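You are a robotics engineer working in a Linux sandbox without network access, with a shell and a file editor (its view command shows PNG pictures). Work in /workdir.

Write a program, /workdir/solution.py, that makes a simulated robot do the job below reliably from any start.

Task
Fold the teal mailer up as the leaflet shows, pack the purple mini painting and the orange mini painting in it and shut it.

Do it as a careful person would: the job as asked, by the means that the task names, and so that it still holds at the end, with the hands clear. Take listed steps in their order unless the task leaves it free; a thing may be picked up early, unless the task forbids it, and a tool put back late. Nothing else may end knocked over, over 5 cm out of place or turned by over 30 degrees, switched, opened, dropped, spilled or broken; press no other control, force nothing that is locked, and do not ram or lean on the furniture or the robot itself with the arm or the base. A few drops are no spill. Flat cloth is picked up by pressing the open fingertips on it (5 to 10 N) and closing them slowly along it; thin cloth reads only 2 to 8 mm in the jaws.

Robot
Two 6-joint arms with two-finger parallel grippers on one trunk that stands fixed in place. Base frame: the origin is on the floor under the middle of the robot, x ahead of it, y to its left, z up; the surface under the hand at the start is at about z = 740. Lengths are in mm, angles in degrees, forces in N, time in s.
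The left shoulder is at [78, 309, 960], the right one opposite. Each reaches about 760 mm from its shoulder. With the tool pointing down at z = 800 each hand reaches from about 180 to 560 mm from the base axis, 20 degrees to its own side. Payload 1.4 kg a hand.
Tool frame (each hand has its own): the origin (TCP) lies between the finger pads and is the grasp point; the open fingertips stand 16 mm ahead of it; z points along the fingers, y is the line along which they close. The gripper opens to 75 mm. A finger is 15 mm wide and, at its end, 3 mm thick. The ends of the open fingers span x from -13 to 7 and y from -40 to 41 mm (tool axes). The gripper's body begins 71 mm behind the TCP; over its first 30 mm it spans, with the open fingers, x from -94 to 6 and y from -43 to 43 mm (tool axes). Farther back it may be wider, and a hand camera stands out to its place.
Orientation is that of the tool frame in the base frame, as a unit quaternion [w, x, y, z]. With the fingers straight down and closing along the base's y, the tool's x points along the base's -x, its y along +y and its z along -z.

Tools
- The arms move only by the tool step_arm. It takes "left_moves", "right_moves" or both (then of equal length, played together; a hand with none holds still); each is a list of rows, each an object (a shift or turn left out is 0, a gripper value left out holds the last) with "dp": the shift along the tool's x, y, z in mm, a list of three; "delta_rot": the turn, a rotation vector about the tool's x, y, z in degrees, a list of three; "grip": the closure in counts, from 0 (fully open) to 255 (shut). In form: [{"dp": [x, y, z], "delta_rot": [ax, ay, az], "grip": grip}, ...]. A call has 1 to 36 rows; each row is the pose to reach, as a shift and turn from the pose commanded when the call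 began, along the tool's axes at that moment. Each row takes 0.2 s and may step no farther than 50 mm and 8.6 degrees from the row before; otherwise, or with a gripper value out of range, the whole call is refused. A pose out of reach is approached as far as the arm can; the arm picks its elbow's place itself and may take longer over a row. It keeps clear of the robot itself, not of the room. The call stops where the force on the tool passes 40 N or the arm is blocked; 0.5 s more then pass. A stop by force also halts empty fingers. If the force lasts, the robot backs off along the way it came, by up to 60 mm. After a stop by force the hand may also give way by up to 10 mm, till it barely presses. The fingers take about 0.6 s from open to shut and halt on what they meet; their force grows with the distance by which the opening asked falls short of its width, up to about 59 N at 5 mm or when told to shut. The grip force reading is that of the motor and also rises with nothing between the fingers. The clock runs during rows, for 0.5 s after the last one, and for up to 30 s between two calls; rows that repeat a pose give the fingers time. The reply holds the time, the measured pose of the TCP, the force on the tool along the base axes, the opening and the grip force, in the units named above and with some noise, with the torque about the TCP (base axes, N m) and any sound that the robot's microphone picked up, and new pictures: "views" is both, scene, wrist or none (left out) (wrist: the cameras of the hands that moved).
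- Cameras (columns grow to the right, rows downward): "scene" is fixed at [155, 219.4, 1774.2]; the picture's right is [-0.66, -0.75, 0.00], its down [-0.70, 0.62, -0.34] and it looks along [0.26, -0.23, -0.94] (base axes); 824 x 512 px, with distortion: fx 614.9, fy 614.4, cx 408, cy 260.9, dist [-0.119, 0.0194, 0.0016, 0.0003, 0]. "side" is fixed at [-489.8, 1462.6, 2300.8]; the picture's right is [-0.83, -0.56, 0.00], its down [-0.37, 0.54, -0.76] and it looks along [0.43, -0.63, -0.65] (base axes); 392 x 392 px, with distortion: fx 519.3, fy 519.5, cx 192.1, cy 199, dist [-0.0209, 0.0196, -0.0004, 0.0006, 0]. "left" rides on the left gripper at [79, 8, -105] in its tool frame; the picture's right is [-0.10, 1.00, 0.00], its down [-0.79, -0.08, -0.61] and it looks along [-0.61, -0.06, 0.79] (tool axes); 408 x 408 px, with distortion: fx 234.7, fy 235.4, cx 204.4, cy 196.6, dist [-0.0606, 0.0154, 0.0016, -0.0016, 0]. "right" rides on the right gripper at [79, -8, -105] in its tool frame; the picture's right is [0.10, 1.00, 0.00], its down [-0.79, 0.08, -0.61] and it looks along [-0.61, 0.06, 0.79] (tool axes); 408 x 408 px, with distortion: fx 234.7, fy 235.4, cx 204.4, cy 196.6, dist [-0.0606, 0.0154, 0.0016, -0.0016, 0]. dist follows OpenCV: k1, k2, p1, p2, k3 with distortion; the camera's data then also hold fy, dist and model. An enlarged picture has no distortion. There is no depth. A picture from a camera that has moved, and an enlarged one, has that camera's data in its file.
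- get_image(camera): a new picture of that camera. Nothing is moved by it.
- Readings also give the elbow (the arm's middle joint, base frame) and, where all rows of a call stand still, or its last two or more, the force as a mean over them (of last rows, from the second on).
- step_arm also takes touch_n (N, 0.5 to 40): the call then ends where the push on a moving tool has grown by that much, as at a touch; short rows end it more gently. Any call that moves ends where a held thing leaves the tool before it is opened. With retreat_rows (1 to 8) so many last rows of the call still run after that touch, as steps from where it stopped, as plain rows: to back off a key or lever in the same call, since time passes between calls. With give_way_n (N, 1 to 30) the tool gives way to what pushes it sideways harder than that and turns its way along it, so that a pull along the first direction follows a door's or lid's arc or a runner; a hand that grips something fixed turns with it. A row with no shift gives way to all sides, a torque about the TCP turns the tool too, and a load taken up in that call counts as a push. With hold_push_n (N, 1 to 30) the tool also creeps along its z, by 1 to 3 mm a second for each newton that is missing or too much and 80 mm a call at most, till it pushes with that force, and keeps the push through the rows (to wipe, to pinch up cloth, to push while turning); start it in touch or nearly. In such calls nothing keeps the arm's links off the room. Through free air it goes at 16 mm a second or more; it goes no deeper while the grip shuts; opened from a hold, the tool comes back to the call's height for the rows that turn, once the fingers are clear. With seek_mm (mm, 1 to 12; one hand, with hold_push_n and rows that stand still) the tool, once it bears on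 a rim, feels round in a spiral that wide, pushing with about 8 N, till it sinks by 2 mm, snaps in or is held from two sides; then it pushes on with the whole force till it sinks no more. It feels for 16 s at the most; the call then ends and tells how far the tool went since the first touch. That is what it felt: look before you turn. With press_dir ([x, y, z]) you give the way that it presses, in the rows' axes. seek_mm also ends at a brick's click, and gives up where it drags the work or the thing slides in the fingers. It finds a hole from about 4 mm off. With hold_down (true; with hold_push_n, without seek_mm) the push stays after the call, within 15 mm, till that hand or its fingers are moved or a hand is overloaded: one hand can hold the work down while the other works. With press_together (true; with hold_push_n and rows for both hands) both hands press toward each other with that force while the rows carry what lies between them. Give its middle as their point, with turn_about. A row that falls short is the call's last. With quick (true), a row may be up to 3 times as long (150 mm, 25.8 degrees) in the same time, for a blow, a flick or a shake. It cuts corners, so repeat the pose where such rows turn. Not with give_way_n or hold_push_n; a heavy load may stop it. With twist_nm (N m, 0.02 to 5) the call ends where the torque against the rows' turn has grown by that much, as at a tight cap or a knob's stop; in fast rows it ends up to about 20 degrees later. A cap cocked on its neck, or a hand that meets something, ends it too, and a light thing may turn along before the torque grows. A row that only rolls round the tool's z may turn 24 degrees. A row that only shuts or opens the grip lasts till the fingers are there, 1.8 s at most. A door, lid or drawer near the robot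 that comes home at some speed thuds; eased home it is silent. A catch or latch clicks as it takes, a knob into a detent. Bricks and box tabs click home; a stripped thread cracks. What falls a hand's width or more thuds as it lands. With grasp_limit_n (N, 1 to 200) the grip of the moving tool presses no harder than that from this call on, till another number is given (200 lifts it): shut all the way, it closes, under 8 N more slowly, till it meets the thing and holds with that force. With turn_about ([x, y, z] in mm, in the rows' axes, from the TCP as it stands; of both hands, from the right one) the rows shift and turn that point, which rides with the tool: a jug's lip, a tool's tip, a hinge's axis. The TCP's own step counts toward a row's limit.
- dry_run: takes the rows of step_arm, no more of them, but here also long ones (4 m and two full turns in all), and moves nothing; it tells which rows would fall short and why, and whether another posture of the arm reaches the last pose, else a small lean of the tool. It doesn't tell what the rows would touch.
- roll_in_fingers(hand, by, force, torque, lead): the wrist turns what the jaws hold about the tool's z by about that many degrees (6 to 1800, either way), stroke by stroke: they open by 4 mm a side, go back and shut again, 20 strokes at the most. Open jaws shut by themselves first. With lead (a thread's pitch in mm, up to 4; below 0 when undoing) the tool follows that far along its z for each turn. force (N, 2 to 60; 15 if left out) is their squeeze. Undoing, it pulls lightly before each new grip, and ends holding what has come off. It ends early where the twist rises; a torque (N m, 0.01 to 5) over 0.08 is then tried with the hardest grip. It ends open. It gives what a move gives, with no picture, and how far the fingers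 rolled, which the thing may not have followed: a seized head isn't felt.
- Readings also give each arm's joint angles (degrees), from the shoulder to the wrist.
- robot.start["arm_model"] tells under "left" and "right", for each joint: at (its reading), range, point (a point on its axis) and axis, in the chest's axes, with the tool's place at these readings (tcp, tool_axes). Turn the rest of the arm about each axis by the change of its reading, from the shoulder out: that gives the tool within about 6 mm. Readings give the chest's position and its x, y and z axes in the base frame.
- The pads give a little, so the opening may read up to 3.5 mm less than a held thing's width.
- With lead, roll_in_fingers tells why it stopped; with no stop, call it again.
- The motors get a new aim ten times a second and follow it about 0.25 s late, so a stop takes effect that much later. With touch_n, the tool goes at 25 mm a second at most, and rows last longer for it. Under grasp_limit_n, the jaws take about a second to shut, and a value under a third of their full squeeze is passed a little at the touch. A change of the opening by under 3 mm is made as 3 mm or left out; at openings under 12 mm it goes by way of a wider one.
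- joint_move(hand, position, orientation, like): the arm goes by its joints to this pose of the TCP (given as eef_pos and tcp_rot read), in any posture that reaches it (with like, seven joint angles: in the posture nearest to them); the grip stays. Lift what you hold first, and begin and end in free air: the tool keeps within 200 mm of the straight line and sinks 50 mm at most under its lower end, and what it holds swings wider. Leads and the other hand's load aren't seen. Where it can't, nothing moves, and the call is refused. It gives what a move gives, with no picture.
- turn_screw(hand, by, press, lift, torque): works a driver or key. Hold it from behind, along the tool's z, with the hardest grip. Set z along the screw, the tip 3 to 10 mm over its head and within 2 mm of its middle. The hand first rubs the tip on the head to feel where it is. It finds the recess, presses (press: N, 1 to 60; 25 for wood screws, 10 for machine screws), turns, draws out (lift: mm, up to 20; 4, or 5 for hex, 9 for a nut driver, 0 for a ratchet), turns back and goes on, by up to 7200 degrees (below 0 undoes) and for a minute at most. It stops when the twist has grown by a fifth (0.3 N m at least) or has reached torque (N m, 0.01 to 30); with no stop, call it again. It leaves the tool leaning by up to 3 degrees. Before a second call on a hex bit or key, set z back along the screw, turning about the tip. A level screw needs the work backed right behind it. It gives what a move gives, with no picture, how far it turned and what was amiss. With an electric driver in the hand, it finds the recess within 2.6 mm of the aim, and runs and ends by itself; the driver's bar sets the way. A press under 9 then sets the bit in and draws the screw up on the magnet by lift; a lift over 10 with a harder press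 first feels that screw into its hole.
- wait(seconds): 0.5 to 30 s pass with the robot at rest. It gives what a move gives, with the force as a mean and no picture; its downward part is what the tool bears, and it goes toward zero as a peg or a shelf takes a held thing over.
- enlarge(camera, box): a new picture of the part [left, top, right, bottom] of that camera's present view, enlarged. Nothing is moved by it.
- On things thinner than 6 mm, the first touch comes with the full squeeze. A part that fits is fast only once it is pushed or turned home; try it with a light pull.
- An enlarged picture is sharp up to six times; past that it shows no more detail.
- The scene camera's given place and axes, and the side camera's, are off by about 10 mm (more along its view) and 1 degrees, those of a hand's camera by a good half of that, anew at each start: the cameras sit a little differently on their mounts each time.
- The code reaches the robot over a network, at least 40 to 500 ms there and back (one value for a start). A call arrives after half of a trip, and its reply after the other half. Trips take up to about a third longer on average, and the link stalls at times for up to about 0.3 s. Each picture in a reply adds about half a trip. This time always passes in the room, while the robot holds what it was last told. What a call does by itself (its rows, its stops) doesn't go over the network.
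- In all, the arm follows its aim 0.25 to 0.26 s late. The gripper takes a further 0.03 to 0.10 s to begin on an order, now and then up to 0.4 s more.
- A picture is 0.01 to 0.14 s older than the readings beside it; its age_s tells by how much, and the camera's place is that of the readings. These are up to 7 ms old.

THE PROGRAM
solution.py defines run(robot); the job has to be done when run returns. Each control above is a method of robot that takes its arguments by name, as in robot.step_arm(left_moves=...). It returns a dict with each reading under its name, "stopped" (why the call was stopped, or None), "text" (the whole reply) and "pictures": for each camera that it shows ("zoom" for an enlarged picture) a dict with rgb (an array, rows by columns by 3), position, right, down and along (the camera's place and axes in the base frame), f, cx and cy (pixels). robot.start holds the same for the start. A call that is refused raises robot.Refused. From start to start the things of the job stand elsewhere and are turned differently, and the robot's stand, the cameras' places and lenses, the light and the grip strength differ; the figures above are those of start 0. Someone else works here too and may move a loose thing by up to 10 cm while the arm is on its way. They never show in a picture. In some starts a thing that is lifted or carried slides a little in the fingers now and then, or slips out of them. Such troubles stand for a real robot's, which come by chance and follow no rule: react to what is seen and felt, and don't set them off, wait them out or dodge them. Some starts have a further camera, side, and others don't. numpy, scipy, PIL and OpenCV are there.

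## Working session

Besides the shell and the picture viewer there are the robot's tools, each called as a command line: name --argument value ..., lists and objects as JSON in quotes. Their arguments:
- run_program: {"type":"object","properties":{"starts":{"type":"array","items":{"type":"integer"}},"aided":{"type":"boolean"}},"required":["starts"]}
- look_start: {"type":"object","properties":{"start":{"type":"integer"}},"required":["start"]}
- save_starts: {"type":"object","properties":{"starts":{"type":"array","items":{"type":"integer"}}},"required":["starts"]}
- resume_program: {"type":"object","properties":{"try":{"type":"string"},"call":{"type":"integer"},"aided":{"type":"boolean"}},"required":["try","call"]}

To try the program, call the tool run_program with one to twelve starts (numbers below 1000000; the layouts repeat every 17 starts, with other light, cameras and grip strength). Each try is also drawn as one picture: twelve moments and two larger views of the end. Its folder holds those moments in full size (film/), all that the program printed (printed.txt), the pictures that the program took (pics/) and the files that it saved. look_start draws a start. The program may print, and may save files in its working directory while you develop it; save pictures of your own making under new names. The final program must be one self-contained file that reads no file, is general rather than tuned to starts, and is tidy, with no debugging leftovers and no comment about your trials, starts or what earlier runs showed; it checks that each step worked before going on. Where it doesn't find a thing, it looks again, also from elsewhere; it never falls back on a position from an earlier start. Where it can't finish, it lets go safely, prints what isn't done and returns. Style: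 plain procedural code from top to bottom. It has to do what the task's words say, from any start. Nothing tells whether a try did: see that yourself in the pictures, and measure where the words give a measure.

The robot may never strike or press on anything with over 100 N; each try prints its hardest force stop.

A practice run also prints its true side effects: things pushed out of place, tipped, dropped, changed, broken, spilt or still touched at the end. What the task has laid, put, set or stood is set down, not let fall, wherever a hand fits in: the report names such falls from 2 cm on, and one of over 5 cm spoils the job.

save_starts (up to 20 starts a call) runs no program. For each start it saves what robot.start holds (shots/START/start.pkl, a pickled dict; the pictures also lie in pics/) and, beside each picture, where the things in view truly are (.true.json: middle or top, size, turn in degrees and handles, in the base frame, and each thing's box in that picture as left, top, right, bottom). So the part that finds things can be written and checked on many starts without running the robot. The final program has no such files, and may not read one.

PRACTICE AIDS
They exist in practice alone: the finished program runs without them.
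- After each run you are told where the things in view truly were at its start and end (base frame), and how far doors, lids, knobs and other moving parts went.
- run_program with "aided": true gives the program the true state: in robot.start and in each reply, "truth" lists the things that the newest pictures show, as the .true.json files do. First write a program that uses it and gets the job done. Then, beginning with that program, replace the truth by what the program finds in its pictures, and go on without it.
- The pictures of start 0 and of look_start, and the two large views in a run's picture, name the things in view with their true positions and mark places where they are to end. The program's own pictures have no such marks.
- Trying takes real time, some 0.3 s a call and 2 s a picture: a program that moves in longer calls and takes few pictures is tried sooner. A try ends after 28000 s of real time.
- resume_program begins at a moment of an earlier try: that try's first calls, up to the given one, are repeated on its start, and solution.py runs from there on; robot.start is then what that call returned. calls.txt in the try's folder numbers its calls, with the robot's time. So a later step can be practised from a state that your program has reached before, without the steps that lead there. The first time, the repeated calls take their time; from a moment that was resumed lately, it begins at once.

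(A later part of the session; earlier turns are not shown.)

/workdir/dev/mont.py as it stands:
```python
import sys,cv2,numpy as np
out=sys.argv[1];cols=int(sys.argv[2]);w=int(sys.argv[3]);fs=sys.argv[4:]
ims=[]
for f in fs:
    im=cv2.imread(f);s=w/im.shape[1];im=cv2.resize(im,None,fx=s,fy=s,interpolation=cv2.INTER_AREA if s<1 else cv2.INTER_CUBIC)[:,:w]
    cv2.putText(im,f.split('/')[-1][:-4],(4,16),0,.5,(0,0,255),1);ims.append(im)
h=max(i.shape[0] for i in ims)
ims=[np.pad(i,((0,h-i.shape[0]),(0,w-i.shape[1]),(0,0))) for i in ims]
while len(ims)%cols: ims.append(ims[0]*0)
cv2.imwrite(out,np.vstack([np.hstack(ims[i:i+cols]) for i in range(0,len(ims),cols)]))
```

```bash
cd /workdir/dev; cat src/50_handle.py src/60_fold.py src/90_main.py
```

```text
def find_painting(colour):
    """Look for a painting from more and more places till it is seen whole."""
    stands = [None, (340, -200, 0), (420, -120, 0), (300, -280, -20), (330, -60, 20), (440, -260, 0)]
    partly = []
    for stand in stands:
        if stand:
            travel({"right": way((*stand[:2], 930), rot(stand[2] * UP) @ rot([0, -4, 0]) @ DOWN, OPEN)})
        for name in ("right", "scene"):
            seen = see_painting(photo(name), colour)
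            if seen and seen[1] < 5:
                return seen[0]
            partly += [seen] if seen else []
    if not partly:
        raise Trouble("the %s painting was not found" % colour)
    return min(partly, key=lambda seen: seen[1])[0]


def painting_grasp(place, level=False):
    """The least slanted waypoint that takes a painting across its width, or None."""
    slants = [(0, 0)] if level else sorted(((a, b) for a in range(-15, 16, 5) for b in range(-35, 36, 5)),
                                           key=lambda slant: 3 * abs(slant[0]) + abs(slant[1]))
    for slant in slants:
        options = [way((place[0], place[1], TABLE + 5), rot(UP * (place[2] + flip)) @ DOWN @ rot([*slant, 0]), 68)
                   for flip in (0, 180)]
        best = max(options, key=lambda w: margin("right", w))
        if min(margin("right", raised(best, z)) for z in (0, 70)) > 3:
            return best
    return None


def take_painting(colour, level=False):
    """Grip a painting where it lies. Returns its place and the grasp."""
    for _ in range(4):
        place = find_painting(colour)
        grasp = painting_grasp(place, level) or painting_grasp(place)
        if grasp is None:
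            raise Trouble("the %s painting is out of reach" % colour)
        travel({"right": raised(grasp, 70)})
        seen = see_painting(photo("right"), colour)
        if not seen or seen[1] > 4 or np.linalg.norm(seen[0][:2] - place[:2]) > 25:
            park("right")
            continue
        place = seen[0]
        grasp = painting_grasp(place, level) or painting_grasp(place) or grasp
        travel({"right": raised(grasp, 40)})
        move({"right": [raised(grasp, 24)]})
        settle("right")
        move({"right": [grasp]}, step=8)
        move({"right": [dict(grasp, width=SHUT)]}, dwell=4, grasp_limit_n=GRIP)
        if holds_painting():
            return place, grasp
        move({"right": [dict(grasp, width=OPEN), raised(grasp, 70)]}, grasp_limit_n=200)
        park("right")
    raise Trouble("the %s painting could not be gripped" % colour)


def holds_painting():
    return abs(opening("right") - PAINTING[1] + 1) < 5


def set_aside(colour):
    """Lay a painting by the table's right edge, clear of the folding and where it can be gripped upright."""
    aside = max(-335, S["table"]["right"] + 80)
    for _ in range(4):
        place = find_painting(colour)
        inmost = (CORNERS @ rot([0, 0, place[2]]).T)[:, 1].max() + place[1]
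        if inmost < aside + 40 and painting_grasp(place, level=True):
            S[colour] = place
            return
        other = find_painting("orange" if colour == "purple" else "purple")
        place, grasp = take_painting(colour)
        spots = [vec(x, aside) for x in range(int(max(280, S["table"]["near"] + 70)), 521, 10)]
        spot = max(spots, key=lambda s: min(np.linalg.norm(s - other[:2]), 135) - .01 * abs(s[0] - 520 * (colour == "orange")))
        goals = [dict(grasp, point=vec(*spot, TABLE + 5), axes=rot(UP * (flip - place[2])) @ grasp["axes"], width=SHUT)
                 for flip in (0, 180)]
        goal = max(goals, key=lambda w: margin("right", w))
        move({"right": [here("right", 24 * UP)]})
        move({"right": swing_path("right", raised(goal, 24), TABLE + 200)}, step=20, turn=5)
        if holds_painting():
            move({"right": [dict(goal, push=-1.5 * UP)]}, step=6)
        move({"right": [here("right", width=70)]}, dwell=2, grasp_limit_n=200)
        move({"right": [here("right", 70 * UP)]})
        park("right")
    raise Trouble("the %s painting could not be set aside" % colour)


# ---------------------------------------------------------------- sliding the blank

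# Pairs of inside corners of the blank's outline that two fingertips can steer it by.
FRONT_CORNERS = [((-144, -64), (144, -64))]
CORNER_PAIRS = [((-97, 122), (97, 122)), ((-144, -64), (144, 64)), ((-144, 64), (144, -64)),
                ((-97, 122), (144, -64)), ((97, 122), (-144, -64))]


def on_blank(place, x, y):
    return vec(place[0], place[1], TABLE) + rot([0, 0, place[2]]) @ vec(x, y, 0)


def slide_path(start, goal, count=12):
    """Places from start to goal that keep the blank short of the table's far limit."""
    outline = np.vstack([panel[3] for panel in PANELS.values()])
    first, last = on_blank(start, 0, 55), on_blank(goal, 0, 55)
    path = []
    for part in np.linspace(0, 1, count + 1):
        turn = start[2] + wrap(goal[2] - start[2]) * part
        x, y, _ = first + (last - first) * part - rot([0, 0, turn]) @ vec(0, 55, 0)
        farthest = x + (outline @ vec(cos(turn), -sin(turn))).max()
        path.append(vec(x - max(0, farthest - S["table"]["far"] + 10) * (0 < part < 1), y, turn))
    return path


def fingertip_track(hand, corner, path):
    """Waypoints of a shut hand that stays in a corner of the blank for as much of a path as it can."""
    best = []
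    for lean, sideways in ((15, False), (25, False), (35, False), (45, False), (20, True)):
        track = []
        for place in path:
            point = on_blank(place, *corner)
            toward = vec(.34, .94 * SIDE[hand], 0) if sideways else (vec(60, 420 * SIDE[hand], 0) - point) * (1, 1, 0)
            w = way(point, tool_axes(leaning(toward, lean), np.cross(UP, toward if sideways else -toward)), SHUT)
            if min(margin(hand, w), margin(hand, raised(w, 40))) < 4 or point[0] < S["table"]["near"] + 12:
                break
            track.append(w)
        best = max(best, track, key=len)
    return best


def slide_blank(goal, pairs):
    """Steer the blank to a place with a fingertip of each hand in a corner of its outline."""
    for _ in range(6):
        if (abs(wrap(S["place"] - goal)) < (9, 18, 3)).all() and np.linalg.norm(S["place"][:2] - goal[:2]) < 30:
            return
        path = slide_path(S["place"], goal)
        options = []
        for pair in pairs:
            for corners in (pair, pair[::-1]):
                tracks = {hand: fingertip_track(hand, corner, path) for hand, corner in zip(SIDE, corners)}
                apart = [(a["point"] - b["point"])[1] > 40 for a, b in zip(*tracks.values())]
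                options.append(((apart + [False]).index(False), tracks))
        count, tracks = max(options, key=lambda option: option[0])
        if count < 2:
            raise Trouble("no corners of the blank can be reached")
        before = S["place"]
        travel({hand: raised(tracks[hand][0], 50) for hand in SIDE})
        locate("right")
        if np.linalg.norm(S["place"] - before) > 4:
            continue
        move({hand: [raised(tracks[hand][0], 10)] for hand in SIDE})
        settle(*SIDE)
        move({hand: [dict(tracks[hand][0], push=-3 * UP)] for hand in SIDE}, step=4)
        for track in tracks.values():
            for a, b in zip(track, track[1:]):
                b["push"] = 3 * (unit(b["point"] - a["point"]) - UP)
        move({hand: track[1:count] for hand, track in tracks.items()}, step=10)
        catch_up({hand: track[count - 1]["point"] + track[count - 1]["push"] * (1, 1, 0) for hand, track in tracks.items()}, (1, 1, 0))
        move({hand: [eased(hand), raised(eased(hand), 60)] for hand in SIDE}, step=12)
        S["place"] = path[count - 1]
        locate("right")
    raise Trouble("the blank could not be slid into place")


# ---------------------------------------------------------------- folding
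#
# Every move below is written for the right hand on the mailer's right side;
# for the left hand it is mirrored.

def sided(hand, x, y, z):
    """A direction of the mailer's frame, mirrored for the left hand."""
    return along(-SIDE[hand] * x, y, z)


def pose(hand, point, bearing, lean, roll, width=SHUT, push=(0, 0, 0), tip=TIP):
    """A waypoint whose wrist leans toward a bearing (0 is outward, 90 toward the lid).

    At roll 0 the hand's camera is on the upper side, at -90 on the side of lesser bearings.
    """
    toward = sided(hand, cos(bearing), sin(bearing), 0)
    axes = tool_axes(leaning(toward, lean), np.cross(UP, toward)) @ rot(-SIDE[hand] * roll * UP)
    return way(at(0, 0, 0) + sided(hand, *point), axes, width, sided(hand, *push), tip)


def wait(seconds):
    S["reply"] = S["robot"].wait(seconds=seconds)


def backed(waypoint, distance):
    """The waypoint drawn back along the fingers, without its push."""
    return dict(waypoint, point=waypoint["point"] - distance * waypoint["axes"][:, 2], push=np.zeros(3))


def go_home(hand):
    """Rise, and swing to where the hand's camera sees the whole mailer from the side."""
    move({hand: [here(hand, max(0, TABLE + 110 - here(hand)["point"][2]) * UP)]}, step=30)
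    travel({hand: pose(hand, (175, -45 - max(0, S["place"][0] - 340), 165), -15, 15, 155)})


def pinch_up(hand, crease, edge, outward, angle, sense, hold=6):
    """Start a fold on a flat panel; returns about the angle at which it is left standing.

    One fingertip presses beside the crease while the other closes on the panel's edge;
    the hand then rolls about the crease. sense is 1 if the tool's y is to point outward.
    """
    width = np.linalg.norm(vec(*edge) - vec(*crease)) + 1.5
    line = unit(sided(hand, *(vec(*edge) - vec(*crease)), 0))
    hinge = np.cross(sided(hand, *outward, 0), UP)
    sense *= -SIDE[hand]
    slip = np.zeros(3)

    def grip(turn, jaws, press, share=0.0, height=0.0, out=0.0):
        """The outer fingertip bears a share of the press."""
        tilt = np.interp(turn, (10, 34), (0, 8))
        axes = rot(hinge * turn) @ tool_axes(-UP, sense * line) @ rot([0, -tilt, 0])
        offset = vec(0, sense * share * width, 0)
        point = at(0, 0, 3 + height) + sided(hand, *edge, 0) + (out - width) * line + slip + axes @ offset
        return way(point, axes, jaws, -press * UP, vec(5, -sense * width / 2, 16) + offset)

    travel({hand: grip(-5, width, 0, 1, 55, 6)})
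    locate(hand)
    move({hand: [grip(-5, width, 0, 1, 9, 6)]})
    settle(hand)
    against = grip(-5, width, 2, 1, 2, -2)
    move({hand: [grip(-5, width, 0, 1, 3, 6), grip(-5, width, 2, 1, 2, 6), against]}, step=2.5)
    catch_up({hand: against["point"]}, (1, 1, 0))
    slip += (true_tip(hand) - grip(-5, width, 2, 1)["point"]) * (1, 1, 0)
    move({hand: [grip(-2, width, 3, .6), grip(-2, width, 20, .4)]}, step=3, turn=1)
    move({hand: [grip(-2, width - 12, 20, .4)]}, grasp_limit_n=8)
    move({hand: [grip(-.5, width - 12, 20)]}, turn=.2)
    rep(hand)
    turns = [turn for turn in range(2, angle + 1, 2) if margin(hand, grip(turn, width, 20)) > 0]
    move({hand: [grip(turn, width - 12, 20) for turn in turns]}, turn=2, grasp_limit_n=11)
    caught = opening(hand) > width - 11
    wait(hold if caught else .5)
    DBG('pinch', hand)
    move({hand: [grip(turn, width - 12, 20) for turn in turns[len(turns) // 2:][::-1]]})
    last = turns[len(turns) // 2]
    move({hand: [grip(last, width + 6, 10), grip(last, width + 6, 0, height=3)]}, grasp_limit_n=200)
    move({hand: [backed(here(hand), 45)]}, step=10)
    return .4 * turns[-1] if caught else 0


def first_fit(hand, options):
    """The first waypoint that the arm reaches with ease, else the one that it reaches best."""
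    def ease(waypoint):
        return min(margin(hand, waypoint), margin(hand, raised(waypoint, 30)), 5)

    return max(options, key=ease)


def hold_down(hand, waypoint):
    """Pin the card to the table with the shut fingers."""
    travel({hand: raised(waypoint, 45)})
    move({hand: [raised(waypoint, 8)]})
    settle(hand)
    move({hand: [raised(waypoint, 0), waypoint]}, step=3)


def let_up(hand):
    move({hand: [here(hand, push=-UP), here(hand, 8 * UP)]}, step=4)
    move({hand: [here(hand, 37 * UP)]})


def behind(crease, outward, angle, radius, slide, force):
    """Point behind a panel that stands at an angle about a level crease, and a push on the panel there."""
    outward = vec(*outward, 0)
    up_panel = outward * cos(angle) + UP * sin(angle)
    normal = outward * sin(angle) - UP * cos(angle)
    point = vec(*crease, HALF) + radius * up_panel + 5 * normal + slide * abs(np.cross(outward, UP))
    return point, -force * normal


def hold_side(hand, ys):
    """Pin a side wall that still lies flat."""
    hold_down(hand, first_fit(hand, [pose(hand, (146, y, 3), 0, 30, -90, push=(0, 0, -19)) for y in ys]))


def spatula(hand, point, bearing, lean, roll, push=(0, 0, 0), width=OPEN):
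    """A waypoint for the tip of the lower finger of an open hand."""
    waypoint = pose(hand, point, bearing, lean, roll, width, push)
    return dict(waypoint, tip=vec(2, -np.sign(waypoint["axes"][2, 1]) * (width / 2 + 1.5), 16))


def back_lifter(angle, force=0.0, x=73):
    point, push = behind((0, 56.5), (0, 1), angle, np.interp(angle, (20, 60), (42, 48)), x, force)
    point[2] = max(point[2], 5)
    bearing, lean, roll = (np.interp(angle, (25, 50, 98), values) for values in ((-10, -10, 0), (66, 72, 72), (-90, -105, -145)))
    return spatula("right", point, bearing, lean, roll, push - (.15 * force, 0, 0))


def lift_back_ear():
    S["folds"]["right back ear"] = pinch_up("right", (85, 82), (137.6, 82), (1, 0), 40, -1)
    go_home("right")
    locate("right", ["right back ear"])
    DBG('ear')


def softness(hand):
    """Matrix of how many mm the tool's tip gives way for each N."""
    arm = S[hand]
    torques = lever_arms(hand, arm_joints(hand, *arm["pose"])[0], arm["tip"])
    return 1000 * np.radians(torques.T @ (torques * (1 / STIFFNESS + FLEX)[:, None]))


def sweep(hand, pusher, angles, most=8):
    """Push a panel round its crease, as hard as it takes for the fingertip to keep to its arc."""
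    force, drag = 1.0, np.zeros(3)
    for angle in angles:
        for _ in range(3):
            waypoint = pusher(angle, 1)
            normal = unit(waypoint["push"])
            drag -= normal * (normal @ drag)
            drag *= min(1, (1 + .6 * force) / (np.linalg.norm(drag) + 1e-6))
            move({hand: [dict(waypoint, push=force * normal + drag)]}, step=6)
            lag = waypoint["point"] - true_tip(hand)
            more = .7 * np.linalg.solve(softness(hand) + np.eye(3), lag)
            force, drag = np.clip(force + more @ normal, 0, most), drag + more
            DBG2(angle, force, hand)
            if lag @ normal < 5 or force == most:
                break


def on_panel(name, folds, x, y, slant, width, push=(0, 0, 0), hand="right"):
    """A waypoint that has a panel between the jaws at a point of the flat blank, the wrist toward a bearing."""
    axes, shift = panel_frames(S["place"], folds)[name]
    back = axes @ vec(-SIDE[hand] * cos(slant), sin(slant), 0)
    return way(axes @ vec(-SIDE[hand] * x, y, HALF) + shift, tool_axes(-back, -SIDE[hand] * axes[:, 2]), width, push)


def start_back_wall():
    """Take the back wall by its ear and bend it off the table."""
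    def grip(angle, width, x=100, ear=32, down=0):
        return on_panel("right back ear", {"back": angle, "right back ear": ear}, x, 92, 10, width, -down * UP)

    entry = spatula("right", (150, 90, 5), 5, 60, -90, width=40)
    travel({"right": raised(entry, 70)})
    move({"right": [entry]})
    settle("right")
    move({"right": [spatula("right", (103, 91, 6), 10, 60, -90, width=40)]}, step=6)
    move({"right": [grip(0, width) for width in (30, 20, 10, 3)]}, step=3)
    move({"right": [grip(0, SHUT)]}, dwell=3, grasp_limit_n=GRIP)
    DBG('grip', 'right')
    move({"right": [grip(angle, SHUT, down=min(3, angle / 8)) for angle in range(5, 56, 5)]}, turn=3)
    wait(6)
    DBG('held', 'right')
    move({"right": [grip(angle, SHUT, down=(angle - 25) / 10) for angle in range(50, 24, -5)]})
    move({"right": [grip(25, 24)]}, dwell=2, grasp_limit_n=200)
    move({"right": [grip(25, 24, x=170)]})
    S["folds"].update({"back": 24, "right back ear": 14})
    DBG('rest')


def stand_back_wall():
    """Lift the back wall by a finger slid under it."""
    go_home("right")
    locate("right", ["back", "right back ear"])
    hold_down("left", pose("left", (22, -10, 3), -35, 20, 150, push=(0, 0, -19)))
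    first = max(5, S["folds"]["back"] - 12)
    travel({"right": raised(back_lifter(first, x=160), 70)})
    move({"right": [back_lifter(first, x=160)]})
    settle("right")
    move({"right": [back_lifter(first)]}, step=6)
    DBG('in', 'right')
    sweep("right", back_lifter, np.linspace(first + 14, 100, 10))
    wait(6)
    DBG('held', 'right', 'left')
    move({"right": [back_lifter(angle) for angle in range(90, 44, -5)]}, step=8)
    move({"right": [here("right", along(90, 0, 10))]})
    let_up("left")
    S["folds"]["back"] = 55
    DBG('rest')


def back_pusher(angle, force=0.0, out=0):
    """Pushes high up, on the lid and its wing, where little force does it."""
    x, radius, bearing, lean = (np.interp(angle, (50, 75, 100, 125, 145), values) for values in (
        (104, 102, 88, 66, 58), (98, 112, 118, 114, 106), (0, 6, 15, 20, 20), (70, 68, 60, 45, 35)))
    point, push = behind((0, 56.5), (0, 1), angle, radius, x + out, force)
    return pose("right", point, bearing, lean, -90, push=push)


def front_pusher(angle, force=0.0, out=0):
    radius, bearing, lean, roll = (np.interp(angle, (8, 24, 36, 55, 85, 143), values) for values in (
        (47, 52, 54, 54, 54, 52), (-5, -20, -36, -42, -52, -55), (68, 62, 56, 56, 54, 42), (-90, -77, -63, -62, -72, -85)))
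    point, push = behind((0, -56.5), (0, -1), angle, radius, 70 + out, force)
    point[2] = max(point[2], 2)
    return spatula("right", point, bearing, lean, roll, push)


def start_front_wall():
    S["folds"]["front"] = pinch_up("right", (72, -56.5), (72, -119.3), (0, -1), 50, 1, hold=10)
    go_home("right")
    locate("right", ["front", "back"])
    DBG('front')


def crease_front_wall():
    hold_down("left", pose("left", (25, 30, 3), 0, 35, -170, push=(0, 0, -17)))
    first = max(0, S["folds"]["front"] - 14)
    travel({"right": raised(front_pusher(first, out=85), 70)})
    move({"right": [raised(front_pusher(first, out=85), 5)]})
    settle("right")
    move({"right": [dict(front_pusher(first, out=out), push=along(-1, 0, -1)) for out in (80, 0)]}, step=5)
    catch_up({"right": front_pusher(first)["point"]}, (1, 1, 0))
    DBG('in', 'right')
    sweep("right", front_pusher, np.linspace(first + 14, 146, 15))
    wait(8)
    DBG('held', 'right', 'left')
    move({"right": [front_pusher(angle) for angle in range(140, 69, -5)]}, step=8)
    move({"right": [here("right", 60 * UP)]})
    let_up("left")
    S["folds"]["front"] = 84
    DBG('rest')


def crease_back_wall():
    """Bend the back wall far over, so that it springs back to upright."""
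    go_home("right")
    locate("right", ["back", "right back ear"])
    hold_side("left", range(-40, 41, 20))
    first = max(30, int(S["folds"]["back"]) - 10)
    travel({"right": raised(back_pusher(first, out=50), 40)})
    move({"right": [back_pusher(first, out=50), back_pusher(first)]}, step=10)
    DBG('in', 'right')
    sweep("right", back_pusher, np.linspace(first + 15, 150, 12), most=5)
    wait(8)
    DBG('held', 'right', 'left')
    move({"right": [back_pusher(angle) for angle in range(145, 74, -5)]}, step=12)
    move({"right": [here("right", along(70, 0, 20))]})
    let_up("left")
    S["folds"]["back"] = 84
    DBG('rest')
# ---------------------------------------------------------------- the job

def begin(robot):
    S.update({"robot": robot, "reply": robot.start, "clicks": 0, "folds": {}, "scene error": np.zeros(6)})
    for hand in SIDE:
        S[hand] = dict(zero=np.zeros(6), mount=np.zeros(6), tip=TIP)
        take_over(hand)


def survey():
    """Find the blank, calibrate the arms and cameras on it, and measure the table."""
    for _ in range(3):
        find_blank()
        cameras = calibrate()
        if cameras:
            break
    else:
        raise Trouble("the arms could not be calibrated")
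    left, right, scene = overviews()
    fitted, _, agree, _ = fit_camera(scene, S["place"])
    if agree > 60:
        S["scene error"] = np.r_[rotvec(scene["axes"].T @ fitted["axes"]), (fitted["position"] - scene["position"]) @ scene["axes"]]
    measure_table(cameras + [left, right, shifted(scene, S["scene error"])])


def work_place():
    """Where the blank is folded: front wall to the robot, all of it on the table and clear of the far things."""
    table = S["table"]
    x = max(min(350, table["far"] - 295), table["near"] + 132)
    return vec(x, max(-335, table["right"] + 80) + 355, -90)
```

```bash
cd /workdir/dev; cat hook.py mk.py sub.py opt.py clr.py x2.py x3.py; ls ../runs/046_start11 ../runs/046_start11/*/ | head -60; cat ../runs/046_start11/printed.txt | tail -50
```

```text
# ======== DEV HOOK
import pickle as _pk, os as _os, threading as _th, time as _time
np.set_printoptions(precision=1, suppress=True, linewidth=200)
TRUTH = {}
def _note(r):
    for t in (r.get('truth') or []): TRUTH[t['name'].replace('teal mailer ', '')] = dict(t, seen=r.get('clock'))
class Spy:
    def __init__(s, r): s.r = r; s.start = r.start; s.Refused = r.Refused; s.n = 0; _note(r.start)
    def __getattr__(s, k):
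        def f(**a):
            r = getattr(s.r, k)(**a); s.n += 1; _note(r)
            for l in r['text'].split('\n'):
                if k in ('step_arm','wait') and not l.startswith(('left_', 'right_', 'chest', 'clock', 'truth')) and 'joints allow' not in l and 'stops so far' not in l and l.strip(): print('  >>', l[:160])
            return r
        return f
def loc(p): return rot([0, 0, -S['place'][2]]) @ (p - at(0, 0, 0))
def truth(tag=''):
    ab = lambda n: ''.join(w[0] for w in n.split()).upper() + ('p' if n.endswith('top') else '')
    m = TRUTH.get('teal mailer')
    if m: print(f"  T{S['reply']['clock']:.0f} {tag} box", m['centre'], m['yaw'], m.get('tilt'), ' '.join(f"{ab(n)}={t['now']:.0f}" for n, t in sorted(TRUTH.items()) if abs(t.get('now', 0)) > .6))
def peek(tag='', w=100, p=None):
    c = shifted(S['cam0'], S['scene error']); u, v = project(c, at(0, 20, 40) if p is None else p); H, W = S['cam0']['rgb'].shape[:2]; wx = w * W / H
    S['robot'].enlarge(camera='scene', box=[int(max(0, u - wx)), int(max(0, v - w)), int(min(W, u + wx)), int(min(H, v + w))]); truth(tag)
def rep(*hs):
    print(f"   t{S['reply']['clock']:.0f}", *[f"{h[0]} {loc(true_tip(h))} e{loc(true_tip(h)) - loc(here(h)['point'])} o{opening(h):.1f}/{S['reply'][h+'_grip_force']:.1f}" for h in hs])
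_CK = {}
def ck(name):
    _CK[name] = (S['robot'].n + S.get('n0', 0), _pk.dumps({k: ({a: b for a, b in v.items() if a not in ('pictures', 'arm_model', 'truth')} if k == 'reply' else v) for k, v in S.items() if k != 'robot'}))
    _pk.dump(_CK, open('ck.pkl', 'wb')); print('== ck', name, _CK[name][0], 't%.0f' % S['reply']['clock'])
def _bark(): print('WATCHDOG', flush=True); _os._exit(1)
_t = _th.Timer(WD_SECONDS, _bark); _t.daemon = True; _t.start()
def dev_start(robot):
    robot = Spy(robot)
    if RESUME:
        n, blob = RESUME; S.update(_pk.loads(blob)); S['robot'] = robot; S['n0'] = n
    else:
        begin(robot); c = camera_of(robot.start['pictures']['scene']); c['rgb'] = np.zeros(c['rgb'].shape[:2] + (0,)); S['cam0'] = c
    return robot
def DBG(tag, *hs):
    if hs: rep(*hs)
    peek(tag)
def tipzoom(h, tip, w=34, tag=''):
    s = SIDE[h]; d = vec(*tip) - vec(79, 8 * s, -105)
    rt = vec(-.1 * s, 1, 0); dn = vec(-.79, -.08 * s, -.61); al = vec(-.61, -.06 * s, .79)
    u = 204 + 235 * d @ rt / (d @ al); v = 197 + 235 * d @ dn / (d @ al)
    S['robot'].enlarge(camera=h, box=[int(max(0,u - w)), int(max(0,v - w)), int(min(408,u + w)), int(min(408,v + w))]); rep(h)
    if tag: truth(tag)
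def dry(h, p, R):
    p0, R0 = S[h]['command']
    return S['robot'].dry_run(**{h + '_moves': [dict(dp=(R0.T @ (p - p0)).tolist(), delta_rot=rotvec(R0.T @ R).tolist())]})['text']
_ZN=[0]
def ZOOM(h, w=100, tip=None):
    s = SIDE[h]; d = vec(2,0,16) - vec(79, 8 * s, -105)
    rt = vec(-.1 * s, 1, 0); dn = vec(-.79, -.08 * s, -.61); al = vec(-.61, -.06 * s, .79)
    u = 204 + 235 * d @ rt / (d @ al); v = 197 + 235 * d @ dn / (d @ al)
    r = S['robot'].enlarge(camera=h, box=[int(max(0,u - w)), int(max(0,v - w)), int(min(408,u + w)), int(min(408,v + w))])
    pic = r['pictures']['zoom']; c = camera_of(pic); tcp, axes = read_pose(h)
    c.update(joints=read_joints(h), in_tool=(axes.T @ (c["position"] - tcp), axes.T @ c["axes"])); c = mounted(c, h, S[h]['zero'], S[h]['mount'])
    im = np.ascontiguousarray(pic['rgb'][..., ::-1]); L = lambda P, col: cv2.polylines(im, [np.int32(np.clip(project(c, P), -2000, 2000) * 8)], True, col, 1, cv2.LINE_AA, 3)
    for n, (R, t) in panel_frames(S['place'], S['folds']).items():
        k = vec(*PANELS[n][3]); L(np.c_[k, np.full(len(k), 3)] @ R.T + t, (0, 0, 255))
    p, R = true_pose(h); o = opening(h) / 2
    for g in (-1, 1): L(vec((7, g * o, 16), (7, g * (o + 3), 16), (-3, g * (o + 3), 16), (-3, g * o, 16)) @ R.T + p, (0, 255, 255))
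    _ZN[0] += 1; cv2.imwrite('z%02d.png' % _ZN[0], im); rep(h)
def DBG2(angle, force, h):
    e = loc(true_tip(h)) - loc(here(h)['point']); print(f"[{angle:.0f}:F{force:.1f} e{e[0]:.0f},{e[1]:.0f},{e[2]:.0f}]", end='')
"""mk.py exp.py [run:checkpoint]"""
import sys,glob,pickle,os
os.chdir('/workdir/dev')
src=''.join(open(f).read() for f in sorted(glob.glob('src/*.py')))
if len(sys.argv)>1:
    res='None'
    if len(sys.argv)>2:
        n,name=sys.argv[2].split(':');d=glob.glob('/workdir/runs/%s*'%n.zfill(3))[0];c=pickle.load(open(d+'/ck.pkl','rb'))[name];res=repr(c);print('resume',os.path.basename(d),'call',c[0])
    src+='\nRESUME='+res+'\n'+open('hook.py').read().replace('WD_SECONDS',os.environ.get('WD','2400'))+open(sys.argv[1]).read()
compile(src,'solution.py','exec');open('../solution.py','w').write(src)
def sub(f,a,b,n=1):
    f='/workdir/dev/src/'+{'h':'10_head','a':'20_arm','m':'30_model','v':'40_vision','p':'50_handle','f':'60_fold','l':'70_lid','j':'90_main'}.get(f,f)+'.py'
    s=open(f).read();assert a in s,a;open(f,'w').write(s.replace(a,b) if n==0 else s.replace(a,b,n))
def between(f,a,b,new):
    f='/workdir/dev/src/'+{'h':'10_head','a':'20_arm','m':'30_model','v':'40_vision','p':'50_handle','f':'60_fold','l':'70_lid','j':'90_main'}.get(f,f)+'.py'
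    s=open(f).read();i=s.index(a);j=s.index(b,i+1) if b else len(s);open(f,'w').write(s[:i]+new+s[j:])
from clr import *
import clr,itertools
from functools import lru_cache
def _pts(n):
    c=vec(*PANELS[n][3]);g=np.stack(np.meshgrid(np.arange(c[:,0].min(),c[:,0].max(),3),np.arange(c[:,1].min(),c[:,1].max(),3)),-1).reshape(-1,2)
    g=g[[cv2.pointPolygonTest(np.float32(c),tuple(map(float,p)),False)>=0 for p in g]]
    return np.vstack([np.c_[g,np.full(len(g),1.5)],EDGES[n][0]])
PT={n:_pts(n) for n in PANELS}
def scene(folds,skip=(),extra=None):
    fr=panel_frames(vec(0,0,0),folds);P=[];N=[]
    for n in fr:
        p=PT[n]@fr[n][0].T+fr[n][1]-(0,0,TABLE)
        if n in skip or p[:,2].max()<4: continue
        P.append(p);N+=[n]*len(p)
    if extra is not None: P.append(extra);N+=['other']*len(extra)
    if not P: P=[vec([0,0,-500])];N=['none']
    return cKDTree(np.vstack(P)),N
def tolocal(P): return (P-at(0,0,0))@rot([0,0,S['place'][2]])
def gap(h,w,sc,tipfree=14):
    """min clearance (mm) and its name"""
    c,q,m=cloud(h,w,w['width'] or 0);best=(99,'')
    R=w['axes'];p=w['point']-R@w['tip']
    for part,P in c.items():
        if part=='tip': continue
        k=1
        if part=='fin':
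            z=((P-p)@R)[:,2];P=P[z<16-tipfree][::3];k=2
        else: P=P[::2]
        L=tolocal(P);best=min(best,((L[:,2].min()-3)*k,part+'/table'))
        for t,N in sc:
            d,i=t.query(L,distance_upper_bound=40)
            j=d.argmin()
            if d[j]<40: best=min(best,((d[j]-1.5)*k,part+'/'+ab(N[i[j]])))
    return best
def handcloud(h,w): return tolocal(np.vstack(list(cloud(h,w,w['width'] or 0)[0].values())))
def search(h,make,grid,sc,xs=(295,375),top=6,cap=25,tipfree=14):
    """make(**params) -> list of (way, scenes or None)"""
    out=[]
    for vals in itertools.product(*grid.values()):
        kw=dict(zip(grid,vals));m=99
        for x in xs:
            S['place']=vec(x,20,-90);ws=make(**kw);m=min([m]+[margin(h,w) for w,_ in ws])
            if m<2: break
        if m<2: continue
        g=(99,'')
        for w,s in ws:
            g=min(g,gap(h,w,s or sc,tipfree))
            if g[0]<1: break
        out.append((float(round(min(g[0],cap,2.5*m),1)),round(m),round(g[0]),g[1],kw))
    out.sort(key=lambda o:(-o[0],-o[1]))
    for o in out[:top]: print(o)
    if not out: print('none')
import glob
exec(''.join(open(f).read() for f in sorted(glob.glob('/workdir/dev/src/*.py'))))
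from scipy.spatial import cKDTree
np.set_printoptions(precision=0,suppress=True,linewidth=200)
def _box(x0,x1,y0,y1,z0,z1,s=5):
    g=np.stack(np.meshgrid(*[np.linspace(a,b,max(2,int((b-a)/s)+1)) for a,b in((x0,x1),(y0,y1),(z0,z1))],indexing='ij'),-1)
    m=np.ones(g.shape[:3],bool);m[1:-1,1:-1,1:-1]=0;return g[m]
ZS=[-60,-50,-47,-40,-30,-20,-10,0,16]
_F=np.vstack([_box(np.interp(z,ZS,[-95,-95,-95,-73,-55,-42,-31,-20,-3]),7,0,np.interp(z,ZS,[23,23,21,17,13,9.5,7,5,2.5]),z,z,2.5) for z in np.arange(16,-60,-2.)])
def _caps(a,b,r):
    L=np.linalg.norm(b-a);d=(b-a)/L;u=unit(np.cross(d,vec(.3,.5,.8)));v=np.cross(d,u)
    return np.array([a+d*s+r*(u*cos(t)+v*sin(t)) for s in np.arange(0,L+1,8) for t in range(0,360,15)])
_B=np.vstack([_box(-95,7,-43,43,-84,-56),_caps(vec(-44,0,-84),vec(-44,0,-200),29),_box(-95,-70,-15,15,-105,-84)])
_C=np.vstack([_caps(vec(-16,0,-119),vec(75,0,-119),5),_box(72,99,-20,20,-132,-104)])
def cloud(h,w,width):
    R=w['axes'];p=w['point']-R@w['tip'];q,m=arm_joints(h,p,R);J=arm_pose(h,q)[3]
    f=np.vstack([_F+(0,width/2,0),(_F+(0,width/2,0))*(1,-1,1)])
    tipm=f[:,2]>6
    return {'tip':f[tipm]@R.T+p,'fin':f[~tipm]@R.T+p,'body':_B@R.T+p,'cam':_C@R.T+p,'arm':np.vstack([_caps(J[4]+unit(J[4]-J[3])*30,J[3],42),_caps(J[3],J[2],38)])},q,m
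def pdist(P,name,fr):
    L=(P-fr[1])@fr[0];c=vec(*PANELS[name][3]);n=np.roll(c,-1,0);e=n-c
    t=np.clip((((L[:,None,:2]-c)*e).sum(2))/(e*e).sum(1),0,1);d=np.linalg.norm(L[:,None,:2]-c-t[...,None]*e,axis=2).min(1)
    x,y=L[:,0,None],L[:,1,None]
    ins=(((c[:,1]>y)!=(n[:,1]>y))&(x<c[:,0]+(y-c[:,1])*e[:,0]/(e[:,1]+1e-9))).sum(1)%2==1
    return np.hypot(np.where(ins,0,d),np.maximum(abs(L[:,2]-1.5)-1.5,0)).min()
def ab(n): return ''.join(w[0] for w in n.split()).upper() if ' ' in n else n
def clear(tag,folds,lim=10,**hands):
    fr=panel_frames(S['place'],folds);out=[];cl={}
    for h,w in hands.items():
        c,q,m=cloud(h,w,w['width'] or 0);cl[h]=np.vstack(list(c.values()));o=[f'{h[0]} m{m:.0f}']
        if m<3: o.append(str(q))
        for part,P in c.items():
            if part!='tip' and P[:,2].min()-TABLE<lim and part!='fin' or part=='fin' and P[:,2].min()-TABLE<4: o.append(f'{part}/table {P[:,2].min()-TABLE:.0f}')
            if part=='tip': continue
            b=P[(P[:,2]>800)&(P[:,2]<930)]
            if len(b) and b[:,0].min()<175 and part!='arm': o.append(f'{part}/beam x{b[:,0].min():.0f}')
            Pn=P[np.linalg.norm(P-at(0,0,50),axis=1)<330]
            for n in fr:
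                if not len(Pn): break
                d=pdist(Pn,n,fr[n])
                if d<(lim if part!='fin' else lim*.4): o.append(f'{part}/{ab(n)} {d:.0f}')
        if h=='right' and cl[h][:,1].min()<-390: o.append('ymin %.0f'%cl[h][:,1].min())
        out.append(' '.join(o))
    if len(cl)==2:
        d=cKDTree(cl['left']).query(cl['right'])[0].min();out.append('hands %.0f'%d)
    print(tag,' | '.join(out))
S.update(place=vec(370,20,-90),left=dict(zero=np.zeros(6)),right=dict(zero=np.zeros(6)))
X,Y=vec(0,-1,0),vec(1,0,0)
def run(robot):
    dev_start(robot)
    crease_front_wall(); ck('front1')
    crease_back_wall(); go_home('left'); go_home('right'); ck('back')
def pinch_t(hand, crease, edge, outward, sense, tilt, press=20, limit=8, limit2=11, extra=1.5, top=34, both=-2, steps=(3,10,18,26)):
    print('PINCH', dict(tilt=tilt,press=press,limit=limit,limit2=limit2,extra=extra))
    width = np.linalg.norm(vec(*edge) - vec(*crease)) + extra
    line = unit(sided(hand, *(vec(*edge) - vec(*crease)), 0))
    hinge = np.cross(sided(hand, *outward, 0), UP)
    sense *= -SIDE[hand]
    def grip(turn, jaws, press, share, height=0.0, out=0.0):
        axes = rot(hinge * turn) @ tool_axes(-UP, sense * line) @ rot([0, -tilt, 0])
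        inner = vec(2 + np.clip(tilt / 4, -4, 4), -sense * width / 2, 16)
        offset = vec(0, sense * share * width, 0)
        return way(pivot + height * UP + out * line + axes @ offset, axes, jaws, -press * UP, inner + offset)
    def show(tag):
        S['robot'].enlarge(camera=hand, box=[104,60,304,260]); p,R=true_pose(hand); o=opening(hand)/2
        a,b=(loc(p+R@vec(7,g*sense*o,16)) for g in (-1,1))
        print(f"  {tag}: in{a[1:]} out{b[1:]} jaw{np.degrees(np.arctan2(b[2]-a[2],a[1]-b[1])):.1f} o{opening(hand):.1f}/{S['reply'][hand+'_grip_force']:.1f} FW={TRUTH['front wall']['now']:.1f}")
    pivot = at(0, 0, 3) + sided(hand, *edge, 0) - width * line
    travel({hand: grip(-5, width, 0, 1, 30, 6)})
    locate(hand)
    pivot = at(0, 0, 3) + sided(hand, *edge, 0) - width * line
    move({hand: [grip(-5, width, 0, 1, 9, 6)]})
    settle(hand)
    move({hand: [grip(-5, width, 0, 1, 3, 6), grip(-5, width, 2, 1, 2, 6)]}, step=3)
    move({hand: [grip(-5, width, 2, 1, 2, -2)]}, step=2)
    catch_up({hand: grip(-5, width, 2, 1, 2, -2)['point']}, (1,1,0)); show('edge')
    pivot += (true_tip(hand) - grip(-5, width, 2, 1)['point']) * (1, 1, 0)
    move({hand: [grip(both, width, 3, .6), grip(both, width, press, .4)]}, step=3, turn=1); show('down')
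    move({hand: [grip(both, width - 12, press, .4)]}, grasp_limit_n=limit); show('touch')
    move({hand: [grip(both + 1.5, width - 12, press, 0)]}, turn=.2); show('shut')
    move({hand: [grip(1, width - 12, press, 0)]}, turn=.5, grasp_limit_n=limit2)
    for t in steps+(top,):
        move({hand: [grip(t, width - 12, press, 0)]}, turn=2); show(t)
        if opening(hand)<width-11.5: break
    move({hand: [grip(0, width - 12, press, 0)]}, turn=3)
    move({hand: [grip(0, width + 6, 8, 0), grip(0, width + 6, 0, 0, height=3)]}, grasp_limit_n=200)
    move({hand: [backed(here(hand), 30)]}, step=10)
def run(robot):
    dev_start(robot)
    a=("right", (62, -56.5), (62, -119.3), (0, -1), 1)
    pinch_t(*a,20,top=20,steps=(8,14))
    pinch_t(*a,0,top=34)
../runs/046_start11:
calls.txt
ck.pkl
film
film.png
pics
printed.txt
solution.py

../runs/046_start11/film/:
00_360s.png
01_380s.png
02_407s.png
03_407s.png
04_431s.png
05_454s.png
06_479s.png
07_505s.png
08_532s.png
09_532s.png
10_564s.png
11_569s.png

../runs/046_start11/pics/:
297_zoom.json
297_zoom.png
314_zoom.json
314_zoom.png
337_zoom.json
337_zoom.png
342_zoom.json
342_zoom.png
345_right.json
345_right.png
355_zoom.json
355_zoom.png
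371_zoom.json
371_zoom.png
376_zoom.json
376_zoom.png
   t448 r [  70.2 -102.4    1.9] e[ 4.8  4.7 -0.1] o74.8/0.1
  T448 in box [392.0, 42.0, 741.0] -91.0 0 BW=46 FW=18 RBE=18 RFE=28 RLW=-5
[14:F0.9 e3,2,-2][23:F1.1 e3,-1,-3][33:F1.2 e2,-1,-2][42:F1.6 e2,-4,-4][42:F1.7 e3,-4,-3][52:F2.2 e2,-6,-5][52:F2.6 e2,-6,-4][52:F2.9 e2,-5,-4][61:F3.5 e2,-7,-6][61:F3.7 e2,-3,-3][71:F4.0 e1,-3,-2][80:F4.0 e2,-1,-2][89:F4.1 e-1,-2,-1][99:F3.8 e-7,4,7][108:F4.2 e-8,3,9][118:F5.2 e-8,2,11][127:F4.6 e-5,4,4][137:F4.3 e-2,1,0][146:F5.1 e-5,-3,4]   t479 r [ 64.9 -18.6  38.8] e[-5.1 -2.4  4.1] o74.8/0.1 l [-24.9  33.4   7. ] e[0.1 3.4 4. ] o0.0/35.4
  T479 held box [393.0, 41.0, 741.0] -90.0 0 BW=46 FW=139 LFE=-8 RBE=18 RFE=-8 RLW=-5 RWTp=1
  T490 rest box [393.0, 41.0, 742.0] -90.0 0 BW=46 FW=82 LFE=-1 RBE=18 RFE=-2 RLW=-5 RWTp=1
== ck front1 291 t490
   t518 r [105.7 140.2  47.5] e[ 1.7 -1.2 -3.1] o0.0/39.1
  T518 in box [393.0, 41.0, 742.0] -90.0 0 BW=46 FW=82 LFE=-1 RBE=18 RFE=-2 RLW=-5 RWTp=1 TF=-1
[48:F1.0 e0,-1,-2][57:F1.0 e0,-1,-3][67:F1.1 e-0,0,-2][76:F0.9 e-0,-2,-1][85:F1.3 e1,3,2][94:F0.9 e-1,-3,1][104:F0.8 e1,-1,1][113:F1.1 e1,3,-1][122:F1.3 e1,2,-0][131:F1.4 e0,-0,1][141:F1.6 e-0,-1,3][150:F2.7 e1,1,7][150:F3.4 e1,-1,5]   t546 r [ 58.5 -33.9  63.5] e[ 0.5 -1.1  4.6] o0.0/39.2 l [-146.2  -39.9    5. ] e[-0.2  0.1  2. ] o0.0/35.5
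  T546 held box [375.0, 36.0, 742.0] -97.0 0 BW=139 FW=82 LBE=-6 LFE=-1 L=8 RBE=-6 RFE=-2 RLW=-2 ROW=-6 RWTp=1 TF=-1
  T557 rest box [375.0, 36.0, 742.0] -97.0 0 BW=80 FW=82 LBE=-1 LFE=-1 L=1 RFE=-2 RLW=-2 ROW=-6 RWTp=1 TF=-1
== ck back 327 t569
```

View /workdir/runs/046_start11/film.png

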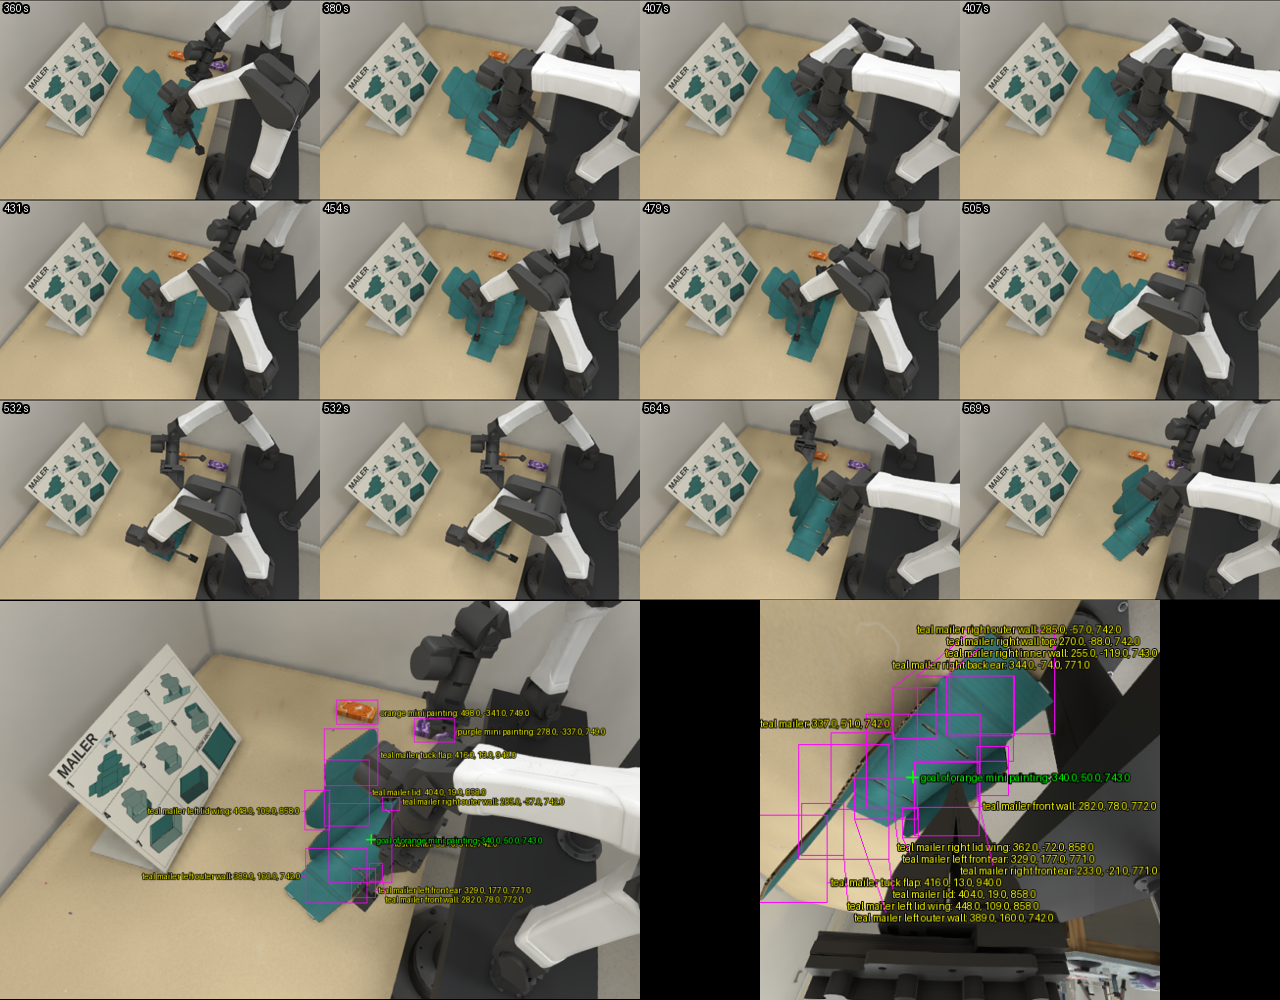

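```bash
cd /workdir/dev; python3 mont.py /tmp/m.png 2 640 ../runs/046_start11/pics/355_zoom.png ../runs/046_start11/pics/371_zoom.png ../runs/046_start11/pics/376_zoom.png ../runs/046_start11/film/10_564s.png; cat ../shots/11/pics/*scene*.true.json | head -150; tail -40 ../runs/046_start11/calls.txt | cut -c1-200
```

```text
{"time_s": 0.0, "things": [{"name": "teal mailer", "centre": [405.0, 61.0, 741.0], "size": [176.0, 113.0, 3.0], "yaw": -70.0, "tilt": 0, "foot_top_z": [740.0, 743.0], "box": [409, 260, 481, 346]}, {"name": "purple mini painting", "centre": [314.0, -186.0, 749.0], "size": [102.0, 51.0, 18.0], "yaw": -115.0, "tilt": 0, "foot_top_z": [740.0, 758.0], "box": [519, 190, 551, 237]}, {"name": "teal mailer inside", "top": [409.0, 62.0, 743.0], "size": [132.0, 86.0], "yaw": -70.0}, {"name": "orange mini painting", "centre": [477.0, -279.0, 749.0], "size": [102.0, 51.0, 18.0], "yaw": 2.0, "tilt": 0, "foot_top_z": [740.0, 758.0], "box": [434, 147, 465, 172]}, {"name": "teal mailer left front ear", "centre": [285.0, 134.0, 741.0], "handles": [[282.0, 153.0, 741.0]], "moves": "turns", "axis": [0.94, 0.35, 0.0], "pivot": [292.0, 110.0, 741.0], "now": -0.0, "shut_open": [90.0, 0.0], "box": [482, 343, 518, 374]}, {"name": "teal mailer front wall", "centre": [323.0, 30.0, 741.0], "moves": "turns", "axis": [-0.35, 0.94, 0.0], "pivot": [352.0, 41.0, 741.0], "now": 0.0, "shut_open": [90.0, 0.0], "box": [473, 261, 519, 345]}, {"name": "teal mailer left outer wall", "centre": [363.0, 173.0, 741.0], "moves": "turns", "axis": [0.94, 0.35, 0.0], "pivot": [374.0, 144.0, 741.0], "now": -0.0, "shut_open": [90.0, 0.0], "box": [409, 345, 484, 382]}, {"name": "teal mailer left wall top", "centre": [351.0, 206.0, 741.0], "moves": "turns", "axis": [0.94, 0.35, 0.0], "pivot": [352.0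, 203.0, 741.0], "now": 0.0, "shut_open": [90.0, 0.0], "box": [412, 381, 482, 386]}, {"name": "teal mailer right front ear", "centre": [362.0, -72.0, 741.0], "handles": [[372.0, -89.0, 741.0]], "moves": "turns", "axis": [-0.94, -0.35, 0.0], "pivot": [351.0, -50.0, 741.0], "now": -0.0, "shut_open": [90.0, 0.0]}, {"name": "teal mailer left inner wall", "centre": [339.0, 238.0, 741.0], "handles": [[331.0, 260.0, 741.0]], "moves": "turns", "axis": [0.94, 0.35, 0.0], "pivot": [350.0, 209.0, 741.0], "now": 0.0, "shut_open": [90.0, 0.0], "box": [412, 386, 483, 426]}, {"name": "teal mailer right inner wall", "centre": [471.0, -117.0, 741.0], "handles": [[479.0, -138.0, 741.0]], "moves": "turns", "axis": [-0.94, -0.35, 0.0], "pivot": [460.0, -87.0, 741.0], "now": 0.0, "shut_open": [90.0, 0.0], "box": [411, 206, 468, 232]}, {"name": "teal mailer left back ear", "centre": [448.0, 194.0, 741.0], "handles": [[437.0, 211.0, 741.0]], "moves": "turns", "axis": [0.94, 0.35, 0.0], "pivot": [459.0, 171.0, 741.0], "now": 0.0, "shut_open": [90.0, 0.0], "box": [372, 343, 408, 374]}, {"name": "teal mailer right wall top", "centre": [459.0, -84.0, 741.0], "moves": "turns", "axis": [-0.94, -0.35, 0.0], "pivot": [457.0, -81.0, 741.0], "now": 0.0, "shut_open": [90.0, 0.0], "box": [411, 230, 469, 234]}, {"name": "teal mailer back wall", "centre": [488.0, 91.0, 741.0], "moves": "turns", "axis": [0.35, -0.94, 0.0], "pivot": [458.0, 80.0, 741.0], "now": -0.0, "shut_open": [90.0, 0.0], "box": [370, 261, 410, 344]}, {"name": "teal mailer right outer wall", "centre": [447.0, -52.0, 741.0], "moves": "turns", "axis": [-0.94, -0.35, 0.0], "pivot": [436.0, -22.0, 741.0], "now": -0.0, "shut_open": [90.0, 0.0], "box": [409, 233, 471, 260]}, {"name": "teal mailer right back ear", "centre": [524.0, -12.0, 741.0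], "handles": [[527.0, -32.0, 741.0]], "moves": "turns", "axis": [-0.94, -0.35, 0.0], "pivot": [518.0, 12.0, 741.0], "now": 0.0, "shut_open": [90.0, 0.0], "box": [376, 239, 408, 261]}]}288 485.5 s step_arm
289 488.9 s step_arm
290 490.0 s step_arm
291 490.2 s enlarge
292 491.3 s step_arm
293 498.1 s step_arm
294 498.3 s get_image
295 502.4 s step_arm
296 503.5 s step_arm
297 504.5 s step_arm
298 505.4 s step_arm
299 506.4 s step_arm
300 510.3 s step_arm
301 515.3 s step_arm
302 518.0 s step_arm
303 518.3 s enlarge
304 520.2 s step_arm
305 521.5 s step_arm
306 522.9 s step_arm
307 524.5 s step_arm
308 526.0 s step_arm
309 527.6 s step_arm
310 529.1 s step_arm
311 530.7 s step_arm
312 532.2 s step_arm
313 533.8 s step_arm
314 535.4 s step_arm
315 536.7 s step_arm
316 537.7 s step_arm
317 546.4 s wait
318 546.6 s enlarge
319 550.9 s step_arm
320 552.5 s step_arm
321 556.0 s step_arm
322 557.2 s step_arm
323 557.4 s enlarge
324 558.9 s step_arm
325 564.0 s step_arm
326 564.9 s step_arm
327 569.3 s step_arm
```

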